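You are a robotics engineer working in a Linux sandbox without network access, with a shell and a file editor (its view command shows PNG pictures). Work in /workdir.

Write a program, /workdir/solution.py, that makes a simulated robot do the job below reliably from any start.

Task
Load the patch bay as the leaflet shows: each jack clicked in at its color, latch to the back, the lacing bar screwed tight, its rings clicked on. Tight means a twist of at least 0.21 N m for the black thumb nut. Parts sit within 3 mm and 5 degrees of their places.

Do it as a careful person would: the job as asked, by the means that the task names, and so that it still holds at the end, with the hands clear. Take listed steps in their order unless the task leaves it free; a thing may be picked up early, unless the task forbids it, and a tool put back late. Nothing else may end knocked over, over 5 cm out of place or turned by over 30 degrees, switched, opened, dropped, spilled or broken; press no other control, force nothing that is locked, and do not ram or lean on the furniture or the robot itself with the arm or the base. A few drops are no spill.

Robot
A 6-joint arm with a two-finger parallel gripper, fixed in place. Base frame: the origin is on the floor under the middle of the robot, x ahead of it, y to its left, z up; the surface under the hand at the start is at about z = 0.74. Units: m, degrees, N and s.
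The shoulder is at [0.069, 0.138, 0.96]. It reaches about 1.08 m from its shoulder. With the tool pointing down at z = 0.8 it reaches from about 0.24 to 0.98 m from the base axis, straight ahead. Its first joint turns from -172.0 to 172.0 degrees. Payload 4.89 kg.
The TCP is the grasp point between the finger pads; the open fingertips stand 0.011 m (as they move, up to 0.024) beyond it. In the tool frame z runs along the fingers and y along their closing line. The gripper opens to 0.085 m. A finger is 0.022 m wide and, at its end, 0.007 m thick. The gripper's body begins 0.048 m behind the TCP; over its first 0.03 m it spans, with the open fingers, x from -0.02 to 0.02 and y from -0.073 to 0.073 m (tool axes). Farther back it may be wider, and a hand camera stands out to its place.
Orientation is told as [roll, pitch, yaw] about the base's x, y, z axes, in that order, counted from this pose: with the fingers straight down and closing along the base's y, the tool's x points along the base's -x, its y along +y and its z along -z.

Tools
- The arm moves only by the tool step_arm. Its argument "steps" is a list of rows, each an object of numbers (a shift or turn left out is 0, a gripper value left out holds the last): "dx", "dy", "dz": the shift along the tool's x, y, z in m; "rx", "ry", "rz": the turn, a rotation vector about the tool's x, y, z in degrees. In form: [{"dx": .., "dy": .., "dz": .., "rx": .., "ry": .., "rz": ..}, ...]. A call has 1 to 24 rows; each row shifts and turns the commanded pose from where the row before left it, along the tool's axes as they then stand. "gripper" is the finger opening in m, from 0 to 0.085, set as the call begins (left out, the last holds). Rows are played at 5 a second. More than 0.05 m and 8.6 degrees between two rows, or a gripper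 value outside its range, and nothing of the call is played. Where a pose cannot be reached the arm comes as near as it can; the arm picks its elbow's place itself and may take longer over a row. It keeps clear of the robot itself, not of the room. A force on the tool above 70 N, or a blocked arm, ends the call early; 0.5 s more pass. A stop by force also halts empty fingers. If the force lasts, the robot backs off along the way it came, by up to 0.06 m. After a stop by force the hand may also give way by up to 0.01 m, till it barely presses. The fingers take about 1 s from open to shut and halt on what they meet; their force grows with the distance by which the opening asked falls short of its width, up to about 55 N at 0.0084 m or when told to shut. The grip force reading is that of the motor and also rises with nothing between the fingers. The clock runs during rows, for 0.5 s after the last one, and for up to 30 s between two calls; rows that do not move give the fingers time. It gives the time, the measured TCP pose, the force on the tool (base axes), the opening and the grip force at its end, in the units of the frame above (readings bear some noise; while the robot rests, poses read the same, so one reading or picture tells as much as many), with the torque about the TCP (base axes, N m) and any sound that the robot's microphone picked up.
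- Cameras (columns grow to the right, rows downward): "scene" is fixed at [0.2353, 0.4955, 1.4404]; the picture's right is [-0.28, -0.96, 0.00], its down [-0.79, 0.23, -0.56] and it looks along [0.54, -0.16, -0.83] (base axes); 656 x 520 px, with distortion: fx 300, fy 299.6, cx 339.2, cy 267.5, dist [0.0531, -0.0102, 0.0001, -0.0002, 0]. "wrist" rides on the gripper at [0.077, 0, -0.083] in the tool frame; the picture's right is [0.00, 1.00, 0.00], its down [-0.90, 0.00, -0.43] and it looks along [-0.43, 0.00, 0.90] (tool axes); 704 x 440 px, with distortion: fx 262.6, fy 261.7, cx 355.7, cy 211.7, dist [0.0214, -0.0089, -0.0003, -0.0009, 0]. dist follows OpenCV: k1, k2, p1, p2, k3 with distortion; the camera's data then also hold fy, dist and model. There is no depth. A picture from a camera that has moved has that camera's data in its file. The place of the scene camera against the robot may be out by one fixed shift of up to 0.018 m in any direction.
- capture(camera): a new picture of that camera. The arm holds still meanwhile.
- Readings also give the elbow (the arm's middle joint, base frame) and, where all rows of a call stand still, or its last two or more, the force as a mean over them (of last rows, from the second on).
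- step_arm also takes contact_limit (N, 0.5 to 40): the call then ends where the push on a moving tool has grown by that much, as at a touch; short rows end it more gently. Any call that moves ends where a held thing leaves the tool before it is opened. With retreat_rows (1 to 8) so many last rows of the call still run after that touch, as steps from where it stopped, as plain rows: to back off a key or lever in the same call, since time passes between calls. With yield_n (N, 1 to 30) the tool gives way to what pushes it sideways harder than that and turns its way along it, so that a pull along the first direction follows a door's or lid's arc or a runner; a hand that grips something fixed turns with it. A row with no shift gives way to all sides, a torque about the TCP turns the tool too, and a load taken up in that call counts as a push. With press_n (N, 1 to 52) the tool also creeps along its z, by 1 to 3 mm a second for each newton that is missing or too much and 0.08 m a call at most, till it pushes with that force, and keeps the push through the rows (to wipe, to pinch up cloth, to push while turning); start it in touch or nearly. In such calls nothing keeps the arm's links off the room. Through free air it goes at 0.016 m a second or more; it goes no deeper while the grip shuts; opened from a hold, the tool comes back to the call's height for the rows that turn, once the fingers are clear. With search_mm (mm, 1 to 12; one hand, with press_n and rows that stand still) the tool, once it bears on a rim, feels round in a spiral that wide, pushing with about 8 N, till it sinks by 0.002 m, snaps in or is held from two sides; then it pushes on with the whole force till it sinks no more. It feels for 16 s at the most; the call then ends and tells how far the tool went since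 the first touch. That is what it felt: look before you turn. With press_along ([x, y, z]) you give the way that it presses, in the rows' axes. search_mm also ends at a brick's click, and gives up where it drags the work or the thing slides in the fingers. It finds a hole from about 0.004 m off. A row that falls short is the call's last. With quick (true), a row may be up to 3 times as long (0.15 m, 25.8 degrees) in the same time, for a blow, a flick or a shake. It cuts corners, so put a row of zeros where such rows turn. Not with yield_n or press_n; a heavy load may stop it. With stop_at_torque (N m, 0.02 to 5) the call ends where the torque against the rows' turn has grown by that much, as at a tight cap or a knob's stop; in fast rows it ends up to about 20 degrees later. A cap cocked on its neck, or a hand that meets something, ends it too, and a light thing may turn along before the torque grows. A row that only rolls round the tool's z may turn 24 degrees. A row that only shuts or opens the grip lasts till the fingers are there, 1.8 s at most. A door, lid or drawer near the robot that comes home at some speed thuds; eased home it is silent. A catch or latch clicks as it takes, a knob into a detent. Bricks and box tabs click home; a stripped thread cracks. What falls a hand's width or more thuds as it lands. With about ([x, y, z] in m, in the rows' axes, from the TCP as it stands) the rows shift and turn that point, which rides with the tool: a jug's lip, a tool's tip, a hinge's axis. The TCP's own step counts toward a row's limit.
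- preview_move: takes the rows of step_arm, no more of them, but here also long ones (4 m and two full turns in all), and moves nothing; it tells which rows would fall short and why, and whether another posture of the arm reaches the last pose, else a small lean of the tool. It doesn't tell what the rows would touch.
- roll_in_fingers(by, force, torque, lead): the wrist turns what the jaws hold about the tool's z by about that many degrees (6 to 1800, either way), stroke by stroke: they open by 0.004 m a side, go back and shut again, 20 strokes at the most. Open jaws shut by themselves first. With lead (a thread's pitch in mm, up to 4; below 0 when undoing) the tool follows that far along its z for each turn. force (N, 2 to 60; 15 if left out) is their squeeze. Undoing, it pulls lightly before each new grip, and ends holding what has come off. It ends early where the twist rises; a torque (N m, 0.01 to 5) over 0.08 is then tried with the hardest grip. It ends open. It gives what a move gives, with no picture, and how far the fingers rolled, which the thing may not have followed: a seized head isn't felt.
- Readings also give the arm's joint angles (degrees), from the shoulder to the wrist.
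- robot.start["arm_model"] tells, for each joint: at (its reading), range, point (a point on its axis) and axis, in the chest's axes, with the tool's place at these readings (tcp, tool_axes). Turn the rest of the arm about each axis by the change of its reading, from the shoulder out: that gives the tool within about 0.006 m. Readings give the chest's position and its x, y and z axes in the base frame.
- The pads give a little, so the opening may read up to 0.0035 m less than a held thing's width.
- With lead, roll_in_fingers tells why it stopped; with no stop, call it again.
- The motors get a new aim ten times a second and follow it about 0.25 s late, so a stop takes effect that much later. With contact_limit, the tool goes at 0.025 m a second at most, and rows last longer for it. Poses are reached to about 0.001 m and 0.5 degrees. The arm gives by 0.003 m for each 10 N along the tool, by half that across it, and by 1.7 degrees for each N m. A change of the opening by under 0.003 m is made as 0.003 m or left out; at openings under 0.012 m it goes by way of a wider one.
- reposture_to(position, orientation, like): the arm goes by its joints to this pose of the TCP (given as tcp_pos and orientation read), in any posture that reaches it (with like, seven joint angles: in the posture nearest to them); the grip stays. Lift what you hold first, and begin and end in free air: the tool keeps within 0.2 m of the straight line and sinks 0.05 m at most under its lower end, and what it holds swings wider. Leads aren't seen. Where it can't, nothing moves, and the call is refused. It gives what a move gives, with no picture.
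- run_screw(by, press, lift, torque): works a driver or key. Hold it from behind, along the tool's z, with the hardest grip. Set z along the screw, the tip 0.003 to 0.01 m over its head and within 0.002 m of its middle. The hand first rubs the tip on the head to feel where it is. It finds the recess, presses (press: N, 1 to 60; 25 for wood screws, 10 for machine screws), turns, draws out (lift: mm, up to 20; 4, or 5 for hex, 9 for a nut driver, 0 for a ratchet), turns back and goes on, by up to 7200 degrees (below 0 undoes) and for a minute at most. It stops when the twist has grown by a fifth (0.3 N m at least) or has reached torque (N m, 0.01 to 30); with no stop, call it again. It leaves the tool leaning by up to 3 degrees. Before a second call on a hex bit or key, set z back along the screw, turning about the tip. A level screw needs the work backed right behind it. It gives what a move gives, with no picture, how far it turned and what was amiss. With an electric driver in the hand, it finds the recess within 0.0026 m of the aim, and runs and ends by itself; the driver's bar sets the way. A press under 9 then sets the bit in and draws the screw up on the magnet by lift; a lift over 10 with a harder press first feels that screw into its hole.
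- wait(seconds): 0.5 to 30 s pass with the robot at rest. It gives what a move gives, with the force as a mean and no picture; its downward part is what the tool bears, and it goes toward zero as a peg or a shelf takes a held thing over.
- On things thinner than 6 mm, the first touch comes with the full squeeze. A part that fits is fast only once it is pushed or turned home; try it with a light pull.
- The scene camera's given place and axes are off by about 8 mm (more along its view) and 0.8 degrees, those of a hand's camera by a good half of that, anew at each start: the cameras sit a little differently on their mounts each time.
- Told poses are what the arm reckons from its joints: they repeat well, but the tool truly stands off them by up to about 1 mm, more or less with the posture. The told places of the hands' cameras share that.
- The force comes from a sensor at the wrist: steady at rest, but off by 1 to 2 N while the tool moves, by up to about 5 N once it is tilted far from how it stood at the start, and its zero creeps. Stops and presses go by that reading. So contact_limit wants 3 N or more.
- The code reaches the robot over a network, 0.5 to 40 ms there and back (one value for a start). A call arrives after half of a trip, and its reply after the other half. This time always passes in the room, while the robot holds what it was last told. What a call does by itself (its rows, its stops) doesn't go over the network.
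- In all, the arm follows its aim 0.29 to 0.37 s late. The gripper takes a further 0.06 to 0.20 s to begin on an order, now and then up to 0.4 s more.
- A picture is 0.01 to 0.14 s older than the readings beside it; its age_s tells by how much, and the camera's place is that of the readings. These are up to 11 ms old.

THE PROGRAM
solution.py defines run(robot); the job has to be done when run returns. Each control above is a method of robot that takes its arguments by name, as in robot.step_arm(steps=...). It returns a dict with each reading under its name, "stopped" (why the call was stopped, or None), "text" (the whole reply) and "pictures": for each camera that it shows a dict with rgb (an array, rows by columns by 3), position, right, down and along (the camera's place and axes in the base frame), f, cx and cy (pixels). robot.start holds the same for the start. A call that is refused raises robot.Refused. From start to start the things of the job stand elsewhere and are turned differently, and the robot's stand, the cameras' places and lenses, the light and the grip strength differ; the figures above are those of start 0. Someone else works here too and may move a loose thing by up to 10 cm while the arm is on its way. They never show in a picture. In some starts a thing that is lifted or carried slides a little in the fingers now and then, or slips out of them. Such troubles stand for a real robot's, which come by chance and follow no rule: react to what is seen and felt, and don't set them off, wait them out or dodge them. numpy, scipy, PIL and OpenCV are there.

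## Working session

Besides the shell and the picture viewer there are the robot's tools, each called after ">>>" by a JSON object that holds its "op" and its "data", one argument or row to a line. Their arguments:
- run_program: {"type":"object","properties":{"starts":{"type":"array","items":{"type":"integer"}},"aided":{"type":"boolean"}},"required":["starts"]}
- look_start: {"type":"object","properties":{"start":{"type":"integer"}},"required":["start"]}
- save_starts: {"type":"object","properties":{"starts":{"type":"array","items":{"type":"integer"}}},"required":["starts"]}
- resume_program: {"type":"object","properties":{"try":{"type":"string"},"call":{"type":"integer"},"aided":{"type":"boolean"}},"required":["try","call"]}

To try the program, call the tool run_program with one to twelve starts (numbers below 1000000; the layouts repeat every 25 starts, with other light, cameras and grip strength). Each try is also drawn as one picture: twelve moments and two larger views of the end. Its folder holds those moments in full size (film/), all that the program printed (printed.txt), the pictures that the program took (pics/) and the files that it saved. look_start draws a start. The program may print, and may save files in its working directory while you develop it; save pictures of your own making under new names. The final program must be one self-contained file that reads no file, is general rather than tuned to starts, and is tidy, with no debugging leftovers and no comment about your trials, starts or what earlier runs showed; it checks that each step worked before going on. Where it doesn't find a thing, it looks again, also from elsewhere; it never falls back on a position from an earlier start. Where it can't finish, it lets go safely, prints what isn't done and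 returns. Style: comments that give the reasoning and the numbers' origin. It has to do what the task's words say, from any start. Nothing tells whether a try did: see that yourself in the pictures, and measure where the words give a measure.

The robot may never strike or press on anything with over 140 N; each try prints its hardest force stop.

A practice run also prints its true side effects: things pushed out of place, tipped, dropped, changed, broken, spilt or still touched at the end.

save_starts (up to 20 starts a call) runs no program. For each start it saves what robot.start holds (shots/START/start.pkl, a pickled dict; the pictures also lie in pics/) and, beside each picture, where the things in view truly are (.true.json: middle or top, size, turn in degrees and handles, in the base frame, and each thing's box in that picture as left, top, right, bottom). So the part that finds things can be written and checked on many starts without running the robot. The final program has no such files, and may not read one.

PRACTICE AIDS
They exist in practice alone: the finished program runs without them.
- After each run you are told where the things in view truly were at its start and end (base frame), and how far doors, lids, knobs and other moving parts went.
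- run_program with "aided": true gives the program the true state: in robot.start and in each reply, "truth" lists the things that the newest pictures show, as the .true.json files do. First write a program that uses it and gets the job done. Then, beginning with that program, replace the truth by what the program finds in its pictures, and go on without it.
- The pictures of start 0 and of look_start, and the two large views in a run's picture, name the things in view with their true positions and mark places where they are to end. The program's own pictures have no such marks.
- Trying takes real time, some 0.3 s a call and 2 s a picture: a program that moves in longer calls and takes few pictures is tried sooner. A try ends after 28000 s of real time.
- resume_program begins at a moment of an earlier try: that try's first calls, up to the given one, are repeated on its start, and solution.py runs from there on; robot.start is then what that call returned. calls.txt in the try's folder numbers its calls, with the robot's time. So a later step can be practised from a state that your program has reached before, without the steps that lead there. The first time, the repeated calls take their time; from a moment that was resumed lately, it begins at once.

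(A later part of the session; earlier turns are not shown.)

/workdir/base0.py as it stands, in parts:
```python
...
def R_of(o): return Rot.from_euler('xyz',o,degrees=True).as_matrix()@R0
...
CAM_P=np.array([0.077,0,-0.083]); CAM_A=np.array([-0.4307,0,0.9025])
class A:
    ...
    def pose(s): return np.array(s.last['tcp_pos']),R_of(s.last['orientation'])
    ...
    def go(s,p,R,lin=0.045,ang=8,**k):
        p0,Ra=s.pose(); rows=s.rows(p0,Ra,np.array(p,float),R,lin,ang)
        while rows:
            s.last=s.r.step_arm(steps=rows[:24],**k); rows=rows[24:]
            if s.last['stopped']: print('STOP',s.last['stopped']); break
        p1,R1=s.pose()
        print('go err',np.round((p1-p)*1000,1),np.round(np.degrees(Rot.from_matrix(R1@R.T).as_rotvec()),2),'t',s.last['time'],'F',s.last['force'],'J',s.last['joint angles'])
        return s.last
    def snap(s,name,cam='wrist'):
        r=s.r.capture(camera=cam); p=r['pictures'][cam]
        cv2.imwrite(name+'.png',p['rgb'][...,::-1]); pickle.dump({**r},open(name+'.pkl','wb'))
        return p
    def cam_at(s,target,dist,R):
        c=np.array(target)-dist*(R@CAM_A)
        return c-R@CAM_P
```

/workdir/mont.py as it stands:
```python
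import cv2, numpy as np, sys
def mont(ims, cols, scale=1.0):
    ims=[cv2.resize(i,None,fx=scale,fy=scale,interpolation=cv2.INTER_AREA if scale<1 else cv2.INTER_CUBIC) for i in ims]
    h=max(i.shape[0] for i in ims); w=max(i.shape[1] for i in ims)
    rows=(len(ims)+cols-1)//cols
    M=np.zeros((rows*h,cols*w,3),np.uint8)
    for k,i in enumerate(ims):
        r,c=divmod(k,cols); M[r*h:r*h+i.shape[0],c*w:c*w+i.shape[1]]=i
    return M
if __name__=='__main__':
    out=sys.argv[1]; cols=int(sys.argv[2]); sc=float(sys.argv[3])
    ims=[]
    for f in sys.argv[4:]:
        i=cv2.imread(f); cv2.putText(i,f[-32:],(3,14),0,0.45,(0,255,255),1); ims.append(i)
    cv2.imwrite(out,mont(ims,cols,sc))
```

View /workdir/runs/003_start0/film.png

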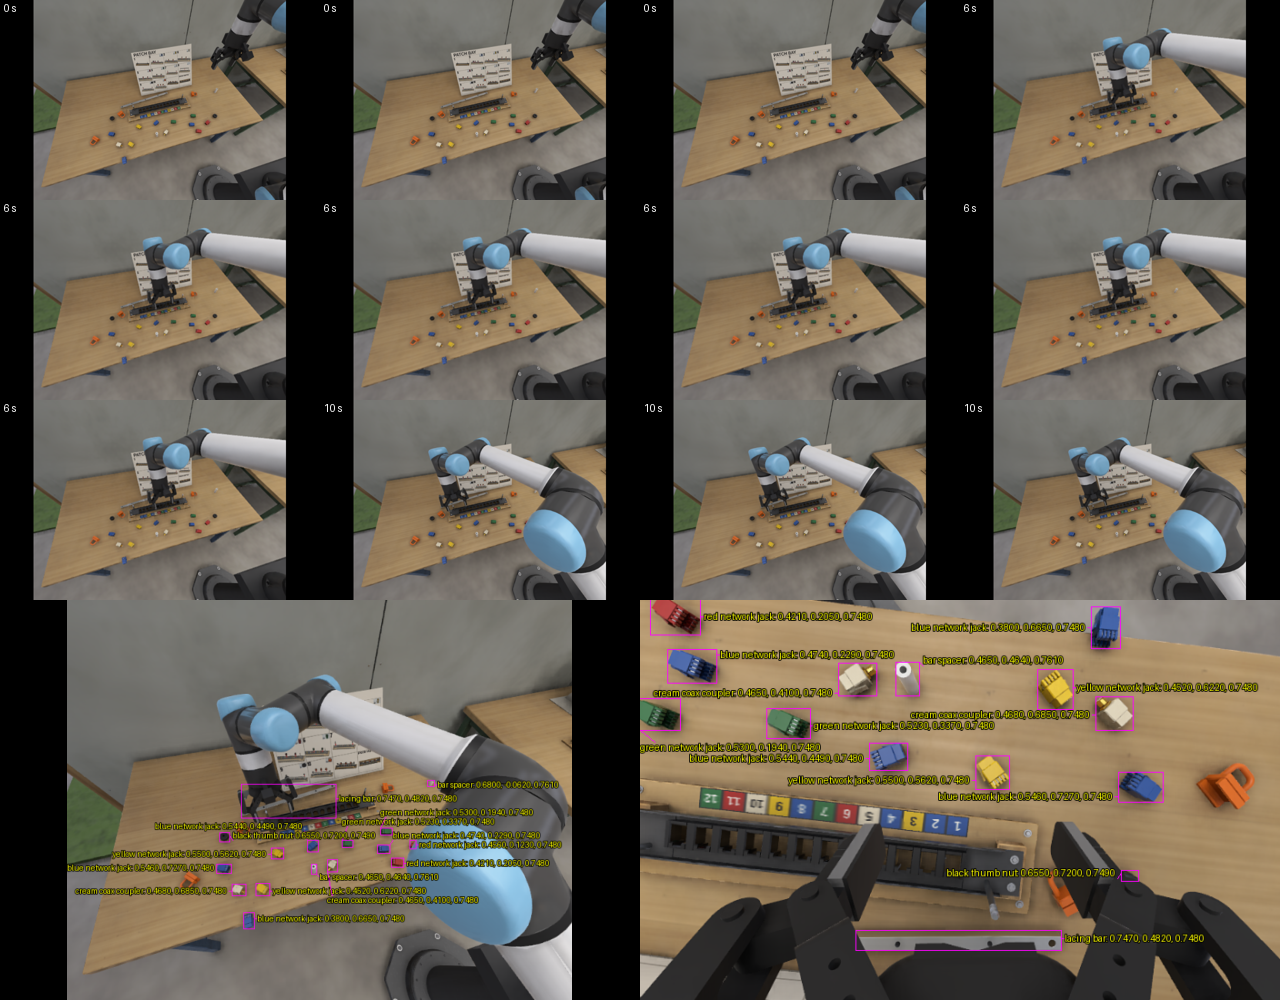

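```bash
cd /workdir; python3 - <<'E'
import cv2
from mont import mont
ims=[cv2.rotate(cv2.imread(f'runs/003_start0/x{i}.png'),cv2.ROTATE_180) for i in (0,1,2,3)]
cv2.imwrite('v/a.png',mont(ims,2,1.4))
E
```

```text
(no output)
```

View /workdir/v/a.png

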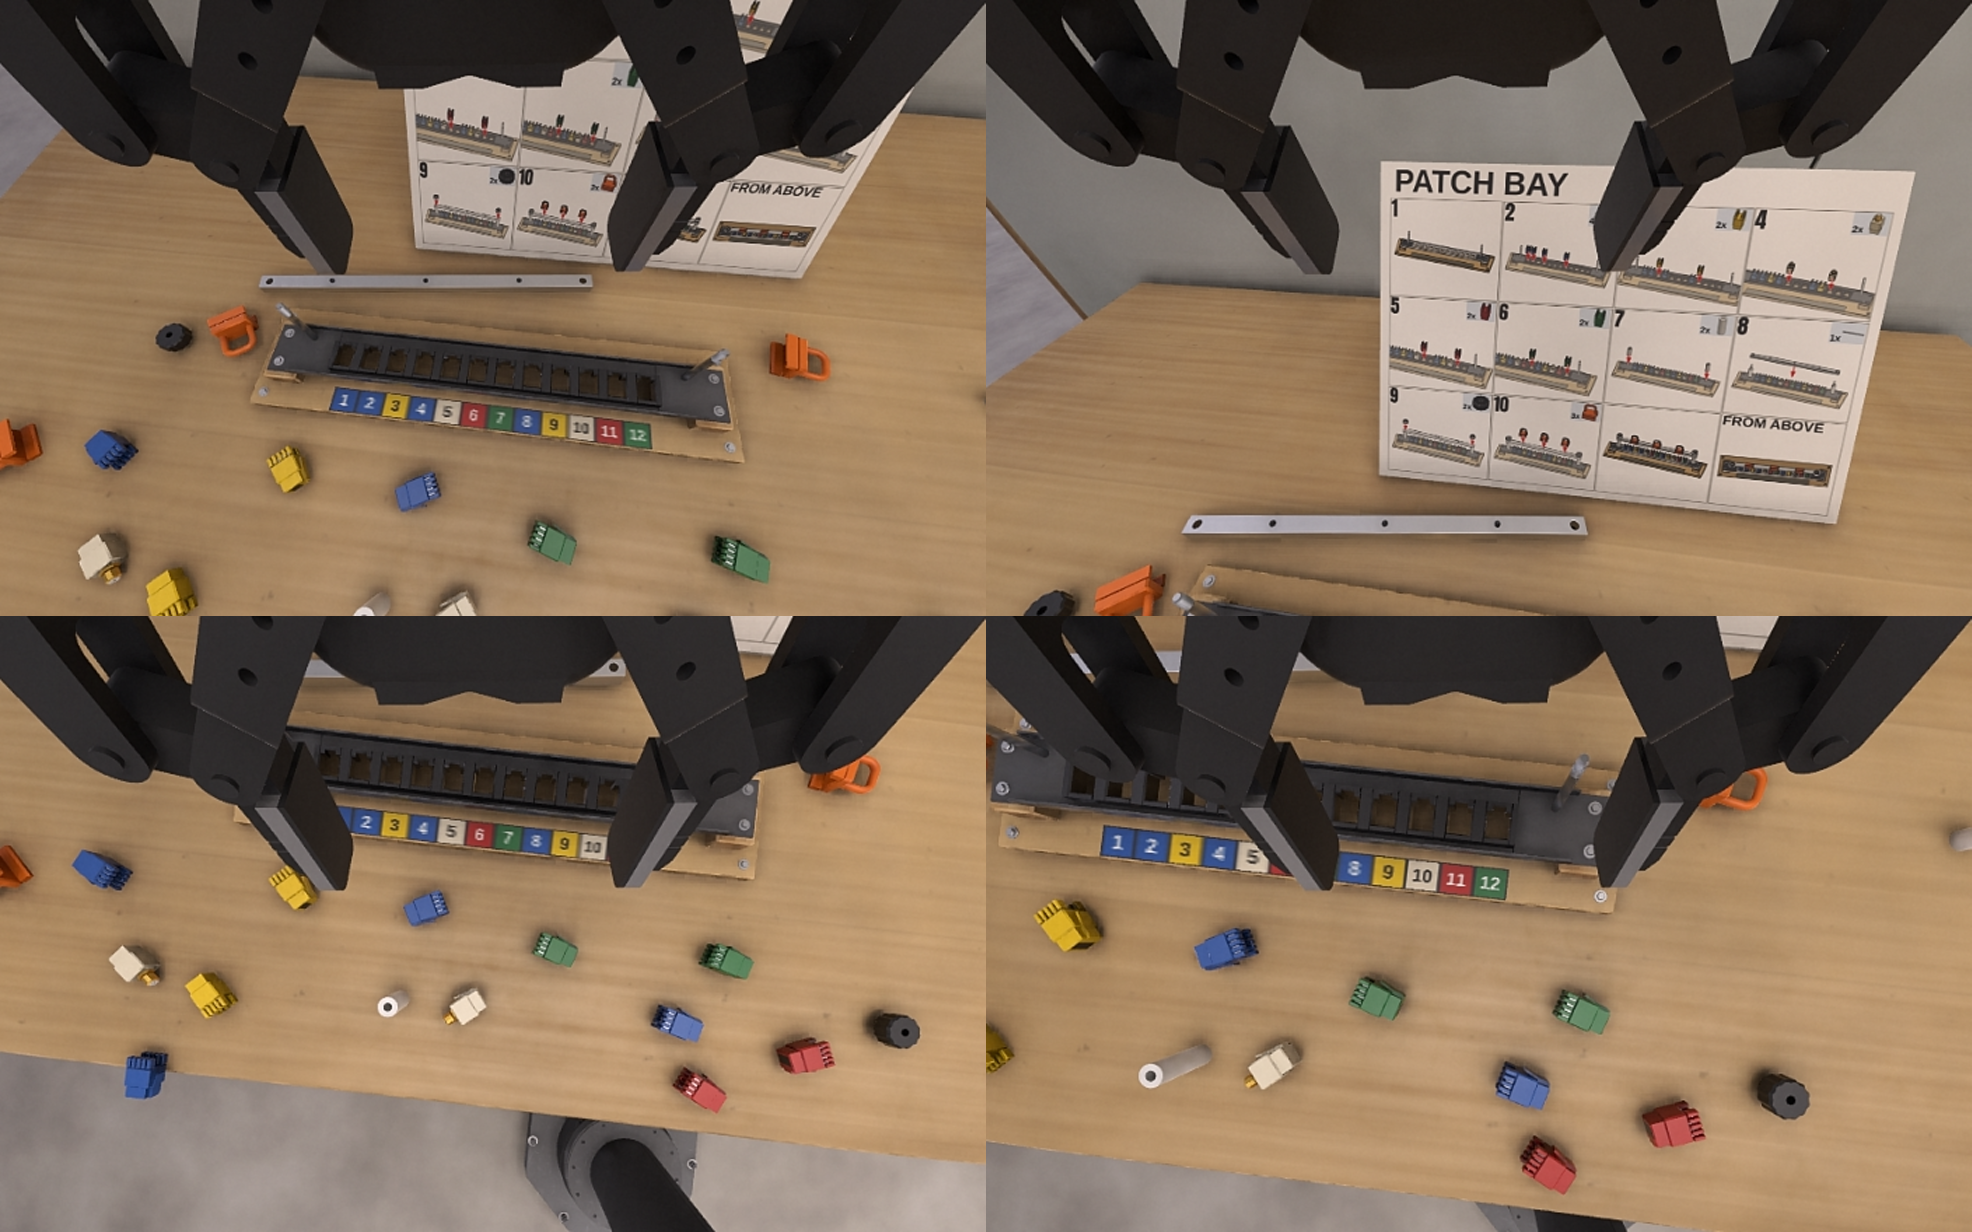

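```bash
cd /workdir; cat > geo.py <<'E'
import numpy as np, cv2, pickle
def load(f,cam='wrist'): return pickle.load(open(f,'rb'))['pictures'][cam]
def K(p): return np.array([[p['f'],0,p['cx']],[0,p['fy'],p['cy']],[0,0,1.]])
def Rc(p): return np.array([p['right'],p['down'],p['along']]).T
def ray(p,uv):
    n=cv2.undistortPoints(np.array(uv,float).reshape(-1,1,2),K(p),np.array(p['dist'],float)).reshape(-1,2)
    d=np.c_[n,np.ones(len(n))]@Rc(p).T
    return d/np.linalg.norm(d,axis=1,keepdims=True)
def onz(p,uv,z):
    d=ray(p,uv); return p['position']+d*((z-p['position'][2])/d[:,2:3])
def proj(p,X):
    c=(np.array(X,float).reshape(-1,3)-p['position'])@Rc(p)
    return cv2.projectPoints(c,np.zeros(3),np.zeros(3),K(p),np.array(p['dist'],float))[0].reshape(-1,2)
def tri(obs):
    A=np.zeros((3,3));b=np.zeros(3)
    for p,uv in obs:
        d=ray(p,uv)[0]; M=np.eye(3)-np.outer(d,d); A+=M; b+=M@p['position']
    return np.linalg.solve(A,b)
E
python3 - <<'E'
from geo import *
x=[load(f'runs/003_start0/x{i}.pkl') for i in range(5)]
sc=load('shots/0/start.pkl','scene')
def px(u,v): return [703-u/1.4,439-v/1.4]
print(onz(x[1],px(1380-986,474),0.745),onz(x[1],px(1837-986,522),0.745))
print(tri([(x[1],px(1380-986,474)),(x[0],px(415,247))]),tri([(x[1],px(1837-986,522)),(x[0],px(803,277))]))
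print(tri([(x[1],px(1381-986,162)),(sc,[253,137])]),tri([(x[1],px(1914-986,172)),(sc,[410,114])]))
for n,uv in dict(ring1=(232,330),ring2=(798,358),ring3=(15,445),nut=(173,336),p1=(345,355),p12=(645,386),stud1=(283,308),stud2=(722,354)).items(): print(n,onz(x[0],px(*uv),0.755))
print(onz(x[2],px(897,1029-616),0.75))
print(tri([(x[0],px(722,354)),(x[3],px(1582-986,760-616))]))
print(tri([(x[0],px(719,411)),(x[3],px(1590-986,851-616))]))
E
```

```text
[[0.78572978 0.49908633 0.745     ]] [[0.79362342 0.08532162 0.745     ]]
[0.79731464 0.5083246  0.72167317] [0.79874576 0.07666478 0.73497513]
[0.95755866 0.50915777 0.99389131] [0.9411697  0.09220346 1.00040844]
ring1 [[0.65569916 0.65488297 0.755     ]]
ring2 [[0.69243105 0.12013884 0.755     ]]
ring3 [[0.53141093 0.79382782 0.755     ]]
nut [[0.64288267 0.70829335 0.755     ]]
p1 [[0.64376254 0.53891409 0.755     ]]
p12 [[0.64797778 0.2608413  0.755     ]]
stud1 [[0.68481089 0.6146073  0.755     ]]
stud2 [[0.68789182 0.18830154 0.755     ]]
[[0.48274621 0.05277005 0.75      ]]
[0.65589951 0.23354669 0.82858308]
[0.6286881  0.20815207 0.77094284]
```

```bash
cd /workdir; cat base0.py > solution.py; cat >> solution.py <<'E'
def run(robot):
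    a=A(robot)
    a.go([0.70,0.15,1.05],R_of([0,-34,0]))
    R=R_of([0,-34,0]); k=0
    for r,f in enumerate([0.76,0.46,0.17]):
        for y in ([0.14,0.245,0.35,0.455] if r%2==0 else [0.455,0.35,0.245,0.14]):
            t=np.array([0.793,y,0.74])+(f+0.10)*np.array([0.157,0,0.26])
            a.go(a.cam_at(t,0.145,R),R); a.snap(f'L{r}_{int(y*1000)}')
    a.go([0.65,0.3,0.95],R_of([0,0,0]))
    def near(name,t,yaw,h=0.775,pitch=-22,ang=25):
        R=R_of([0,pitch,yaw])
        c=R@CAM_P
        H=h+c[2]-t[2]
        d=np.array([math.cos(math.radians(yaw)),math.sin(math.radians(yaw)),0])
        cam=np.array(t)-d*H*math.tan(math.radians(ang))+[0,0,H]
        p=cam-c
        p0,Ra=a.pose()
        a.go([p0[0],p0[1],0.88],Ra); a.go([p[0],p[1],0.88],R); a.go(p,R); a.snap(name)
    for i,yaw in enumerate([-105+180,-15,-105,]):
        near(f'J{i}',[0.523,0.337,0.748],yaw,h=0.785)
    for i,yaw in enumerate([-90,0,90]):
        near(f'R{i}',[0.531,0.794,0.755],yaw,h=0.785)
    for i,yaw in enumerate([59,-31,-121]):
        near(f'C{i}',[0.468,0.685,0.748],yaw,h=0.785)
    near('N0',[0.483,0.053,0.75],0,h=0.775)
    near('P0',[0.64,0.40,0.77],0,h=0.81,ang=15)
    near('P1',[0.64,0.40,0.77],90,h=0.81,ang=15)
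    near('P2',[0.65,0.24,0.77],0,h=0.85,ang=25)
    near('B0',[0.735,0.58,0.75],0,h=0.85,ang=25)
E
```

```text
(no output)
```

>>> {"op": "run_program", "data": {
  "starts": [0]
}}

```text
start 0: the program ran to its end; ended at 95 s after 82 calls; force stops 0; side effects: none; picture: runs/004_start0/film.png
truly, at the start (base frame, m): lacing bar middle [0.747, 0.482, 0.748], turned -83.0 degrees; bar spacer middle [0.465, 0.464, 0.761], turned -88.0 degrees; bar spacer middle [0.68, -0.062, 0.761], turned -142.0 degrees; blue network jack middle [0.474, 0.229, 0.748], turned -103.0 degrees; blue network jack middle [0.546, 0.727, 0.748], turned 66.0 degrees; yellow network jack middle [0.452, 0.622, 0.748], turned 46.0 degrees; blue network jack middle [0.544, 0.449, 0.748], turned 119.0 degrees; cream coax coupler middle [0.465, 0.41, 0.748], turned -43.0 degrees; red network jack middle [0.421, 0.205, 0.748], turned -114.0 degrees; green network jack middle [0.523, 0.337, 0.748], turned -105.0 degrees; blue network jack middle [0.38, 0.665, 0.748], turned -179.0 degrees; yellow network jack middle [0.55, 0.562, 0.748], turned -134.0 degrees; cream coax coupler middle [0.468, 0.685, 0.748], turned 59.0 degrees; red network jack middle [0.456, 0.123, 0.748], turned 114.0 degrees; green network jack middle [0.53, 0.194, 0.748], turned -106.0 degrees; black thumb nut middle [0.655, 0.72, 0.749], turned -120.0 degrees
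truly, at the end (base frame, m): lacing bar middle [0.747, 0.482, 0.748], turned -83.0 degrees; bar spacer middle [0.465, 0.464, 0.761], turned -88.0 degrees; blue network jack middle [0.474, 0.229, 0.748], turned -103.0 degrees; blue network jack middle [0.546, 0.727, 0.748], turned 66.0 degrees; yellow network jack middle [0.452, 0.622, 0.748], turned 46.0 degrees; blue network jack middle [0.544, 0.449, 0.748], turned 119.0 degrees; cream coax coupler middle [0.465, 0.41, 0.748], turned -43.0 degrees; green network jack middle [0.523, 0.337, 0.748], turned -105.0 degrees; blue network jack middle [0.38, 0.665, 0.748], turned -179.0 degrees; yellow network jack middle [0.55, 0.562, 0.748], turned -134.0 degrees; cream coax coupler middle [0.468, 0.685, 0.748], turned 59.0 degrees; green network jack middle [0.53, 0.194, 0.748], turned -106.0 degrees; black thumb nut middle [0.655, 0.72, 0.749], turned -120.0 degrees; cable ring middle [0.663, 0.657, 0.752], turned -55.0 degrees; cable ring middle [0.532, 0.822, 0.752], turned -135.0 degrees; leaflet middle [0.892, 0.295, 0.873], turned -89.0 degrees
86.1, -9.1]
go err [ 0.5 -0.3 -0.7] [-0.16  0.31  0.07] t 57.5 F [0.8, -1.0, 0.3] J [49.1, 55.1, 0.0, 70.9, 147.4, 86.2, -9.2]
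go err [-0.2  0.2  0.7] [ 0.04 -0.13 -0.04] t 58.9 F [1.4, -1.0, 0.3] J [49.1, 47.9, 0.0, 68.8, 138.1, 86.2, -9.2]
go err [ 0.1  0.2 -0.7] [ 0.16 -0.45 -0.05] t 61.9 F [0.2, 1.2, -0.9] J [51.6, 48.9, 0.0, 62.3, 114.5, 112.0, 82.1]
go err [-1.  -0.2  0.5] [-0.19  0.23 -0.11] t 63.2 F [0.7, 1.2, -0.5] J [51.6, 55.1, 0.0, 65.2, 122.9, 111.8, 82.1]
go err [ 0.  -0.1 -0.3] [-0.   0.   0.1] t 64.5 F [1.2, 1.2, -1.0] J [51.6, 49.0, 0.0, 61.9, 113.5, 111.7, 82.0]
go err [-0.3  0.2  0.1] [-0.35 -0.    0.08] t 67.6 F [0.4, 0.4, -0.3] J [50.0, 52.7, 0.0, 48.6, 79.2, 93.6, 171.6]
go err [-0.5 -0.1 -0.4] [0.27 0.06 0.03] t 68.9 F [0.7, 1.2, -0.1] J [49.8, 57.0, 0.0, 54.8, 90.2, 93.3, 171.4]
go err [0.4 0.5 0.4] [ 0.17 -0.1   0.  ] t 70.2 F [0.0, 0.5, -0.9] J [49.8, 52.2, 0.0, 49.4, 80.2, 93.2, 171.4]
go err [-1.3 -0.4  1. ] [-0.09  0.3  -0.14] t 74.1 F [0.9, 0.4, 0.1] J [-11.8, 6.9, 0.0, 135.9, 164.2, 85.7, -11.0]
go err [ 0.2 -0.2 -0.2] [-0.28  0.   -0.21] t 75.4 F [1.0, 0.2, 0.5] J [-11.6, 26.3, 0.0, 138.8, 186.8, 86.0, -10.7]
go err [-0.4 -0.2 -0.4] [0. 0. 0.] t 76.7 F [1.2, 0.4, -0.7] J [-11.7, 7.3, 0.0, 136.0, 165.1, 86.0, -10.8]
go err [-1.4  0.7  2.4] [ 0.  -0.1  0.2] t 79.2 F [0.8, 0.7, -0.3] J [24.1, 38.3, 0.0, 86.1, 144.8, 98.7, 22.3]
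go err [0.2 0.3 0.2] [ 0.09 -0.2   0.24] t 80.2 F [1.0, 0.5, -0.3] J [24.0, 44.5, 0.0, 87.9, 152.9, 98.6, 22.2]
go err [ 0.1 -0.2 -0.5] [0.09 0.   0.04] t 81.3 F [1.1, 0.4, -0.8] J [24.0, 38.6, 0.0, 86.1, 145.3, 98.6, 22.2]
go err [0.1 0.2 0.3] [ 0.   0.  -0.1] t 84.4 F [2.4, -1.9, 0.7] J [22.8, 37.0, 0.0, 85.5, 131.4, 69.8, -65.5]
go err [ 0.  -0.2  0.2] [-0.   0.  -0.2] t 85.5 F [1.4, -1.0, 0.4] J [22.7, 42.5, 0.0, 87.8, 139.3, 69.8, -65.5]
go err [ 0.1  0.2 -0.1] [0. 0. 0.] t 86.6 F [1.2, -1.1, 0.7] J [22.8, 37.0, 0.0, 85.6, 131.5, 69.9, -65.4]
go err [0.3 0.  0. ] [ 0.   0.4 -0.1] t 89.7 F [1.4, 0.4, -0.5] J [10.8, 27.9, 0.0, 105.0, 154.2, 94.1, 10.2]
go err [0.2 0.1 0.2] [-0.19 -0.1  -0.08] t 90.6 F [0.8, 0.7, 0.1] J [10.9, 30.9, 0.0, 106.3, 158.9, 94.3, 10.2]
go err [-0.2  0.  -0.6] [0.09 0.   0.04] t 91.5 F [1.2, 0.6, -0.5] J [10.9, 27.9, 0.0, 105.4, 155.0, 94.2, 10.1]
go err [-1.3  0.3  0.9] [-0.09  0.1   0.26] t 93.8 F [1.2, 0.8, -0.6] J [34.1, 58.8, 0.0, 46.8, 124.1, 102.1, 31.9]
go err [ 0.4 -0.4  0.2] [ 0.09 -0.   -0.26] t 94.7 F [1.5, 0.4, -0.2] J [34.1, 60.7, 0.0, 48.0, 127.2, 102.2, 32.4]
```

```bash
cd /workdir; python3 - <<'E'
import cv2,glob
from mont import mont
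from geo import *
# rectify leaflet
ims=[]
for r,f in enumerate([0.76,0.46,0.17]):
  for y in [0.455,0.35,0.245,0.14]:
    p=load(f'runs/004_start0/L{r}_{int(y*1000)}.pkl')
    im=cv2.rotate(p['rgb'][...,::-1],cv2.ROTATE_180)
    ims.append(im[170:440,200:500])
cv2.imwrite('v/a.png',mont(ims,4,1.66))
E
```

```text
(no output)
```

View /workdir/v/a.png

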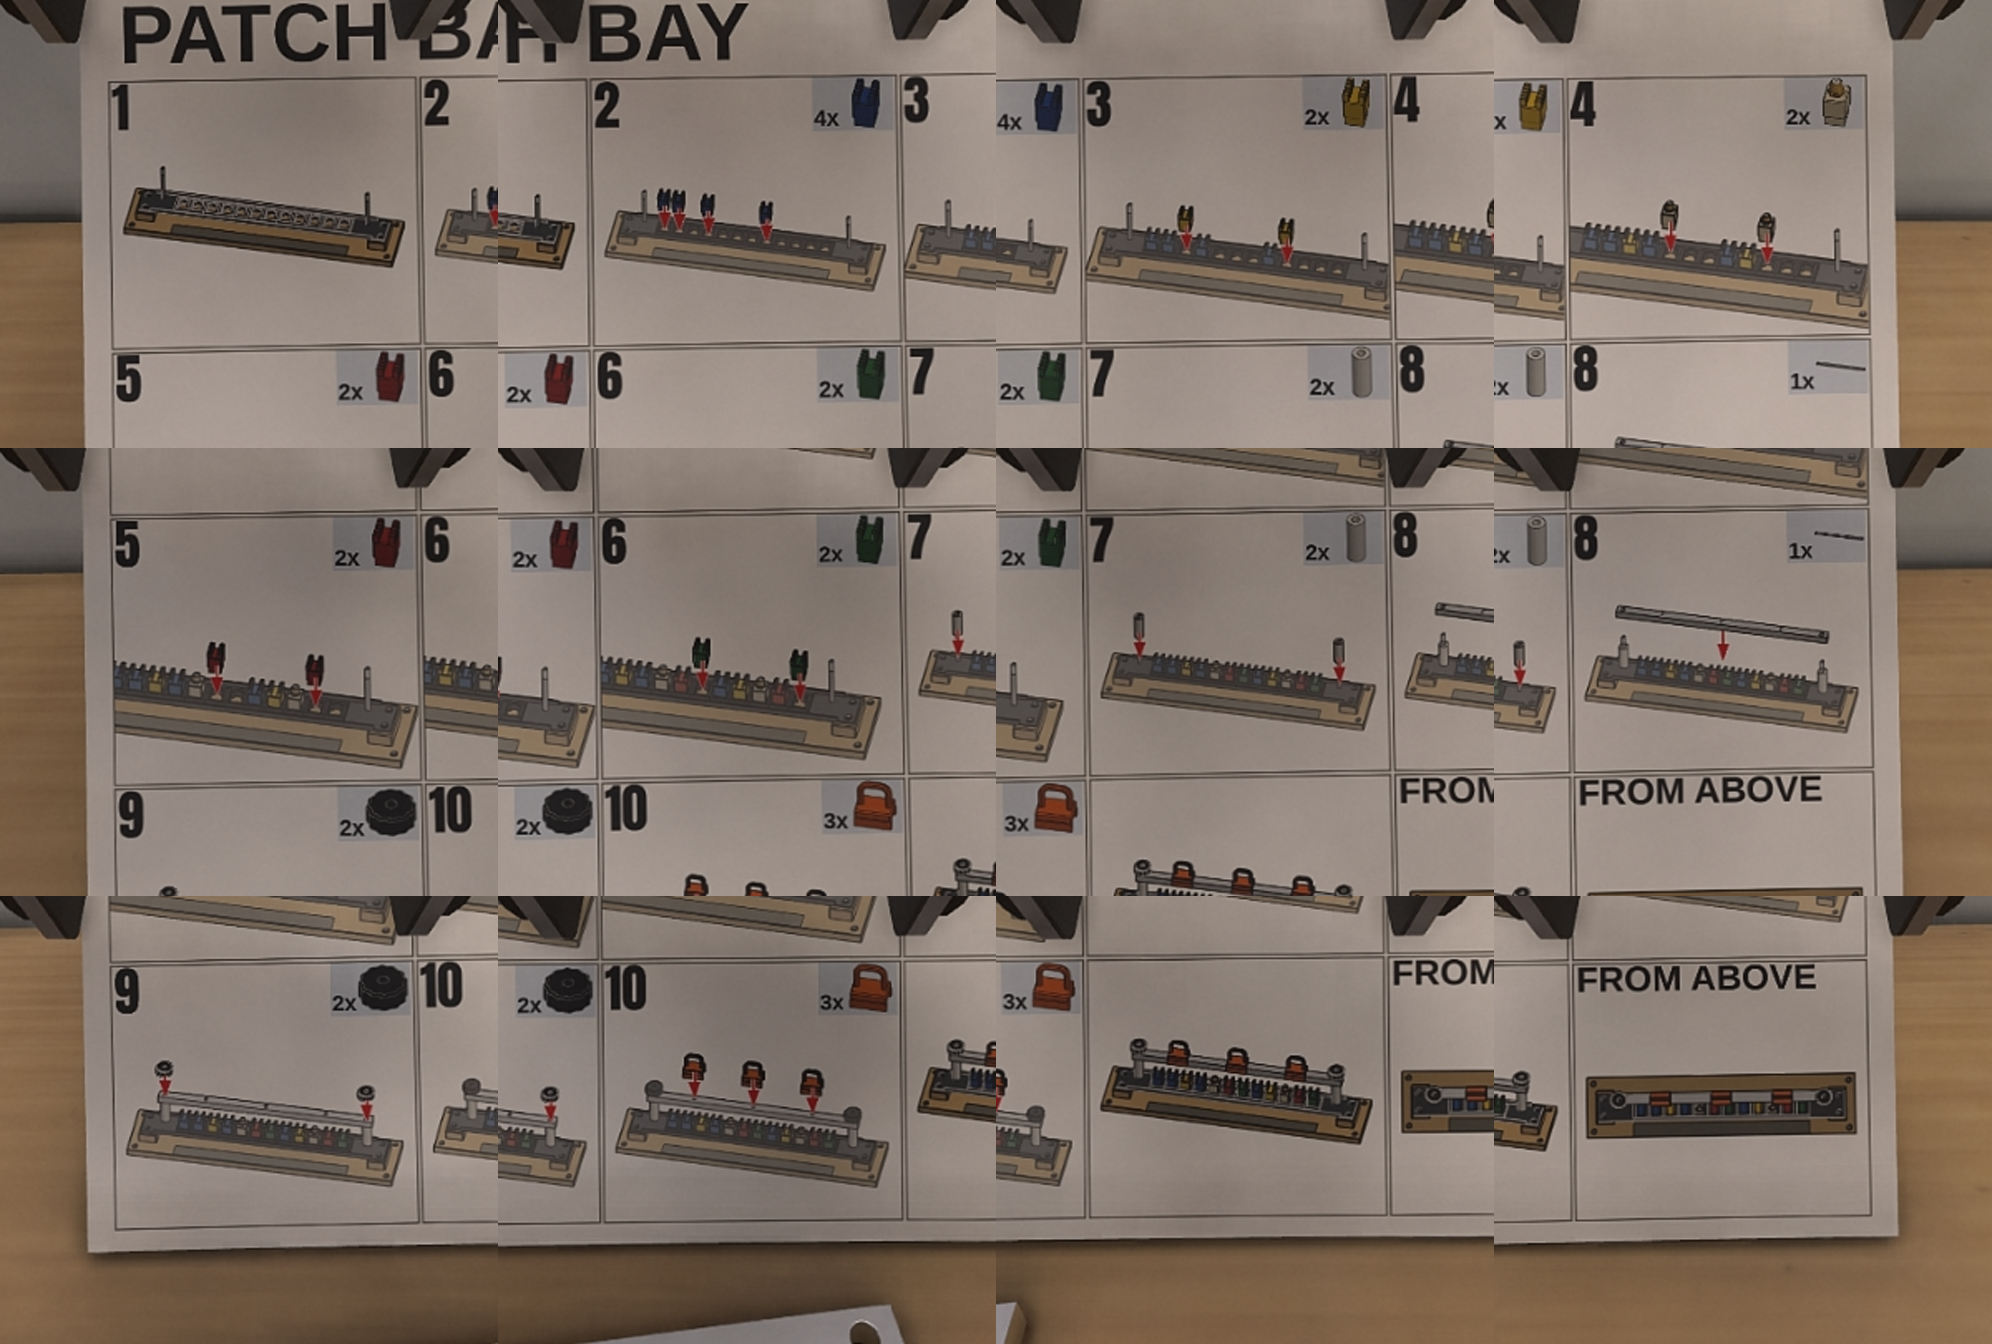

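```bash
cd /workdir; python3 - <<'E'
import cv2,glob
from mont import mont
from geo import *
T=dict(J=[0.523,0.337,0.748],R=[0.532,0.822,0.752],C=[0.468,0.685,0.748])
ims=[]
for n in ['J0','J1','J2','C0','C1','C2','R0','R1','R2']:
    p=load(f'runs/004_start0/{n}.pkl')
    u,v=proj(p,T[n[0]])[0].astype(int)
    h=65 if n[0]!='R' else 90
    im=cv2.copyMakeBorder(p['rgb'][...,::-1],100,100,100,100,0)[v+100-h:v+100+h,u+100-h:u+100+h]
    ims.append(cv2.resize(cv2.rotate(im,cv2.ROTATE_180),(520,520),interpolation=cv2.INTER_LANCZOS4))
cv2.imwrite('v/a.png',mont(ims,3,1))
ims=[cv2.rotate(cv2.imread(f'runs/004_start0/{n}.png'),cv2.ROTATE_180)[150:440,100:600] for n in ['P0','P1','P2','B0','N0']]
cv2.imwrite('v/b.png',mont(ims,2,2))
E
```

```text
(no output)
```

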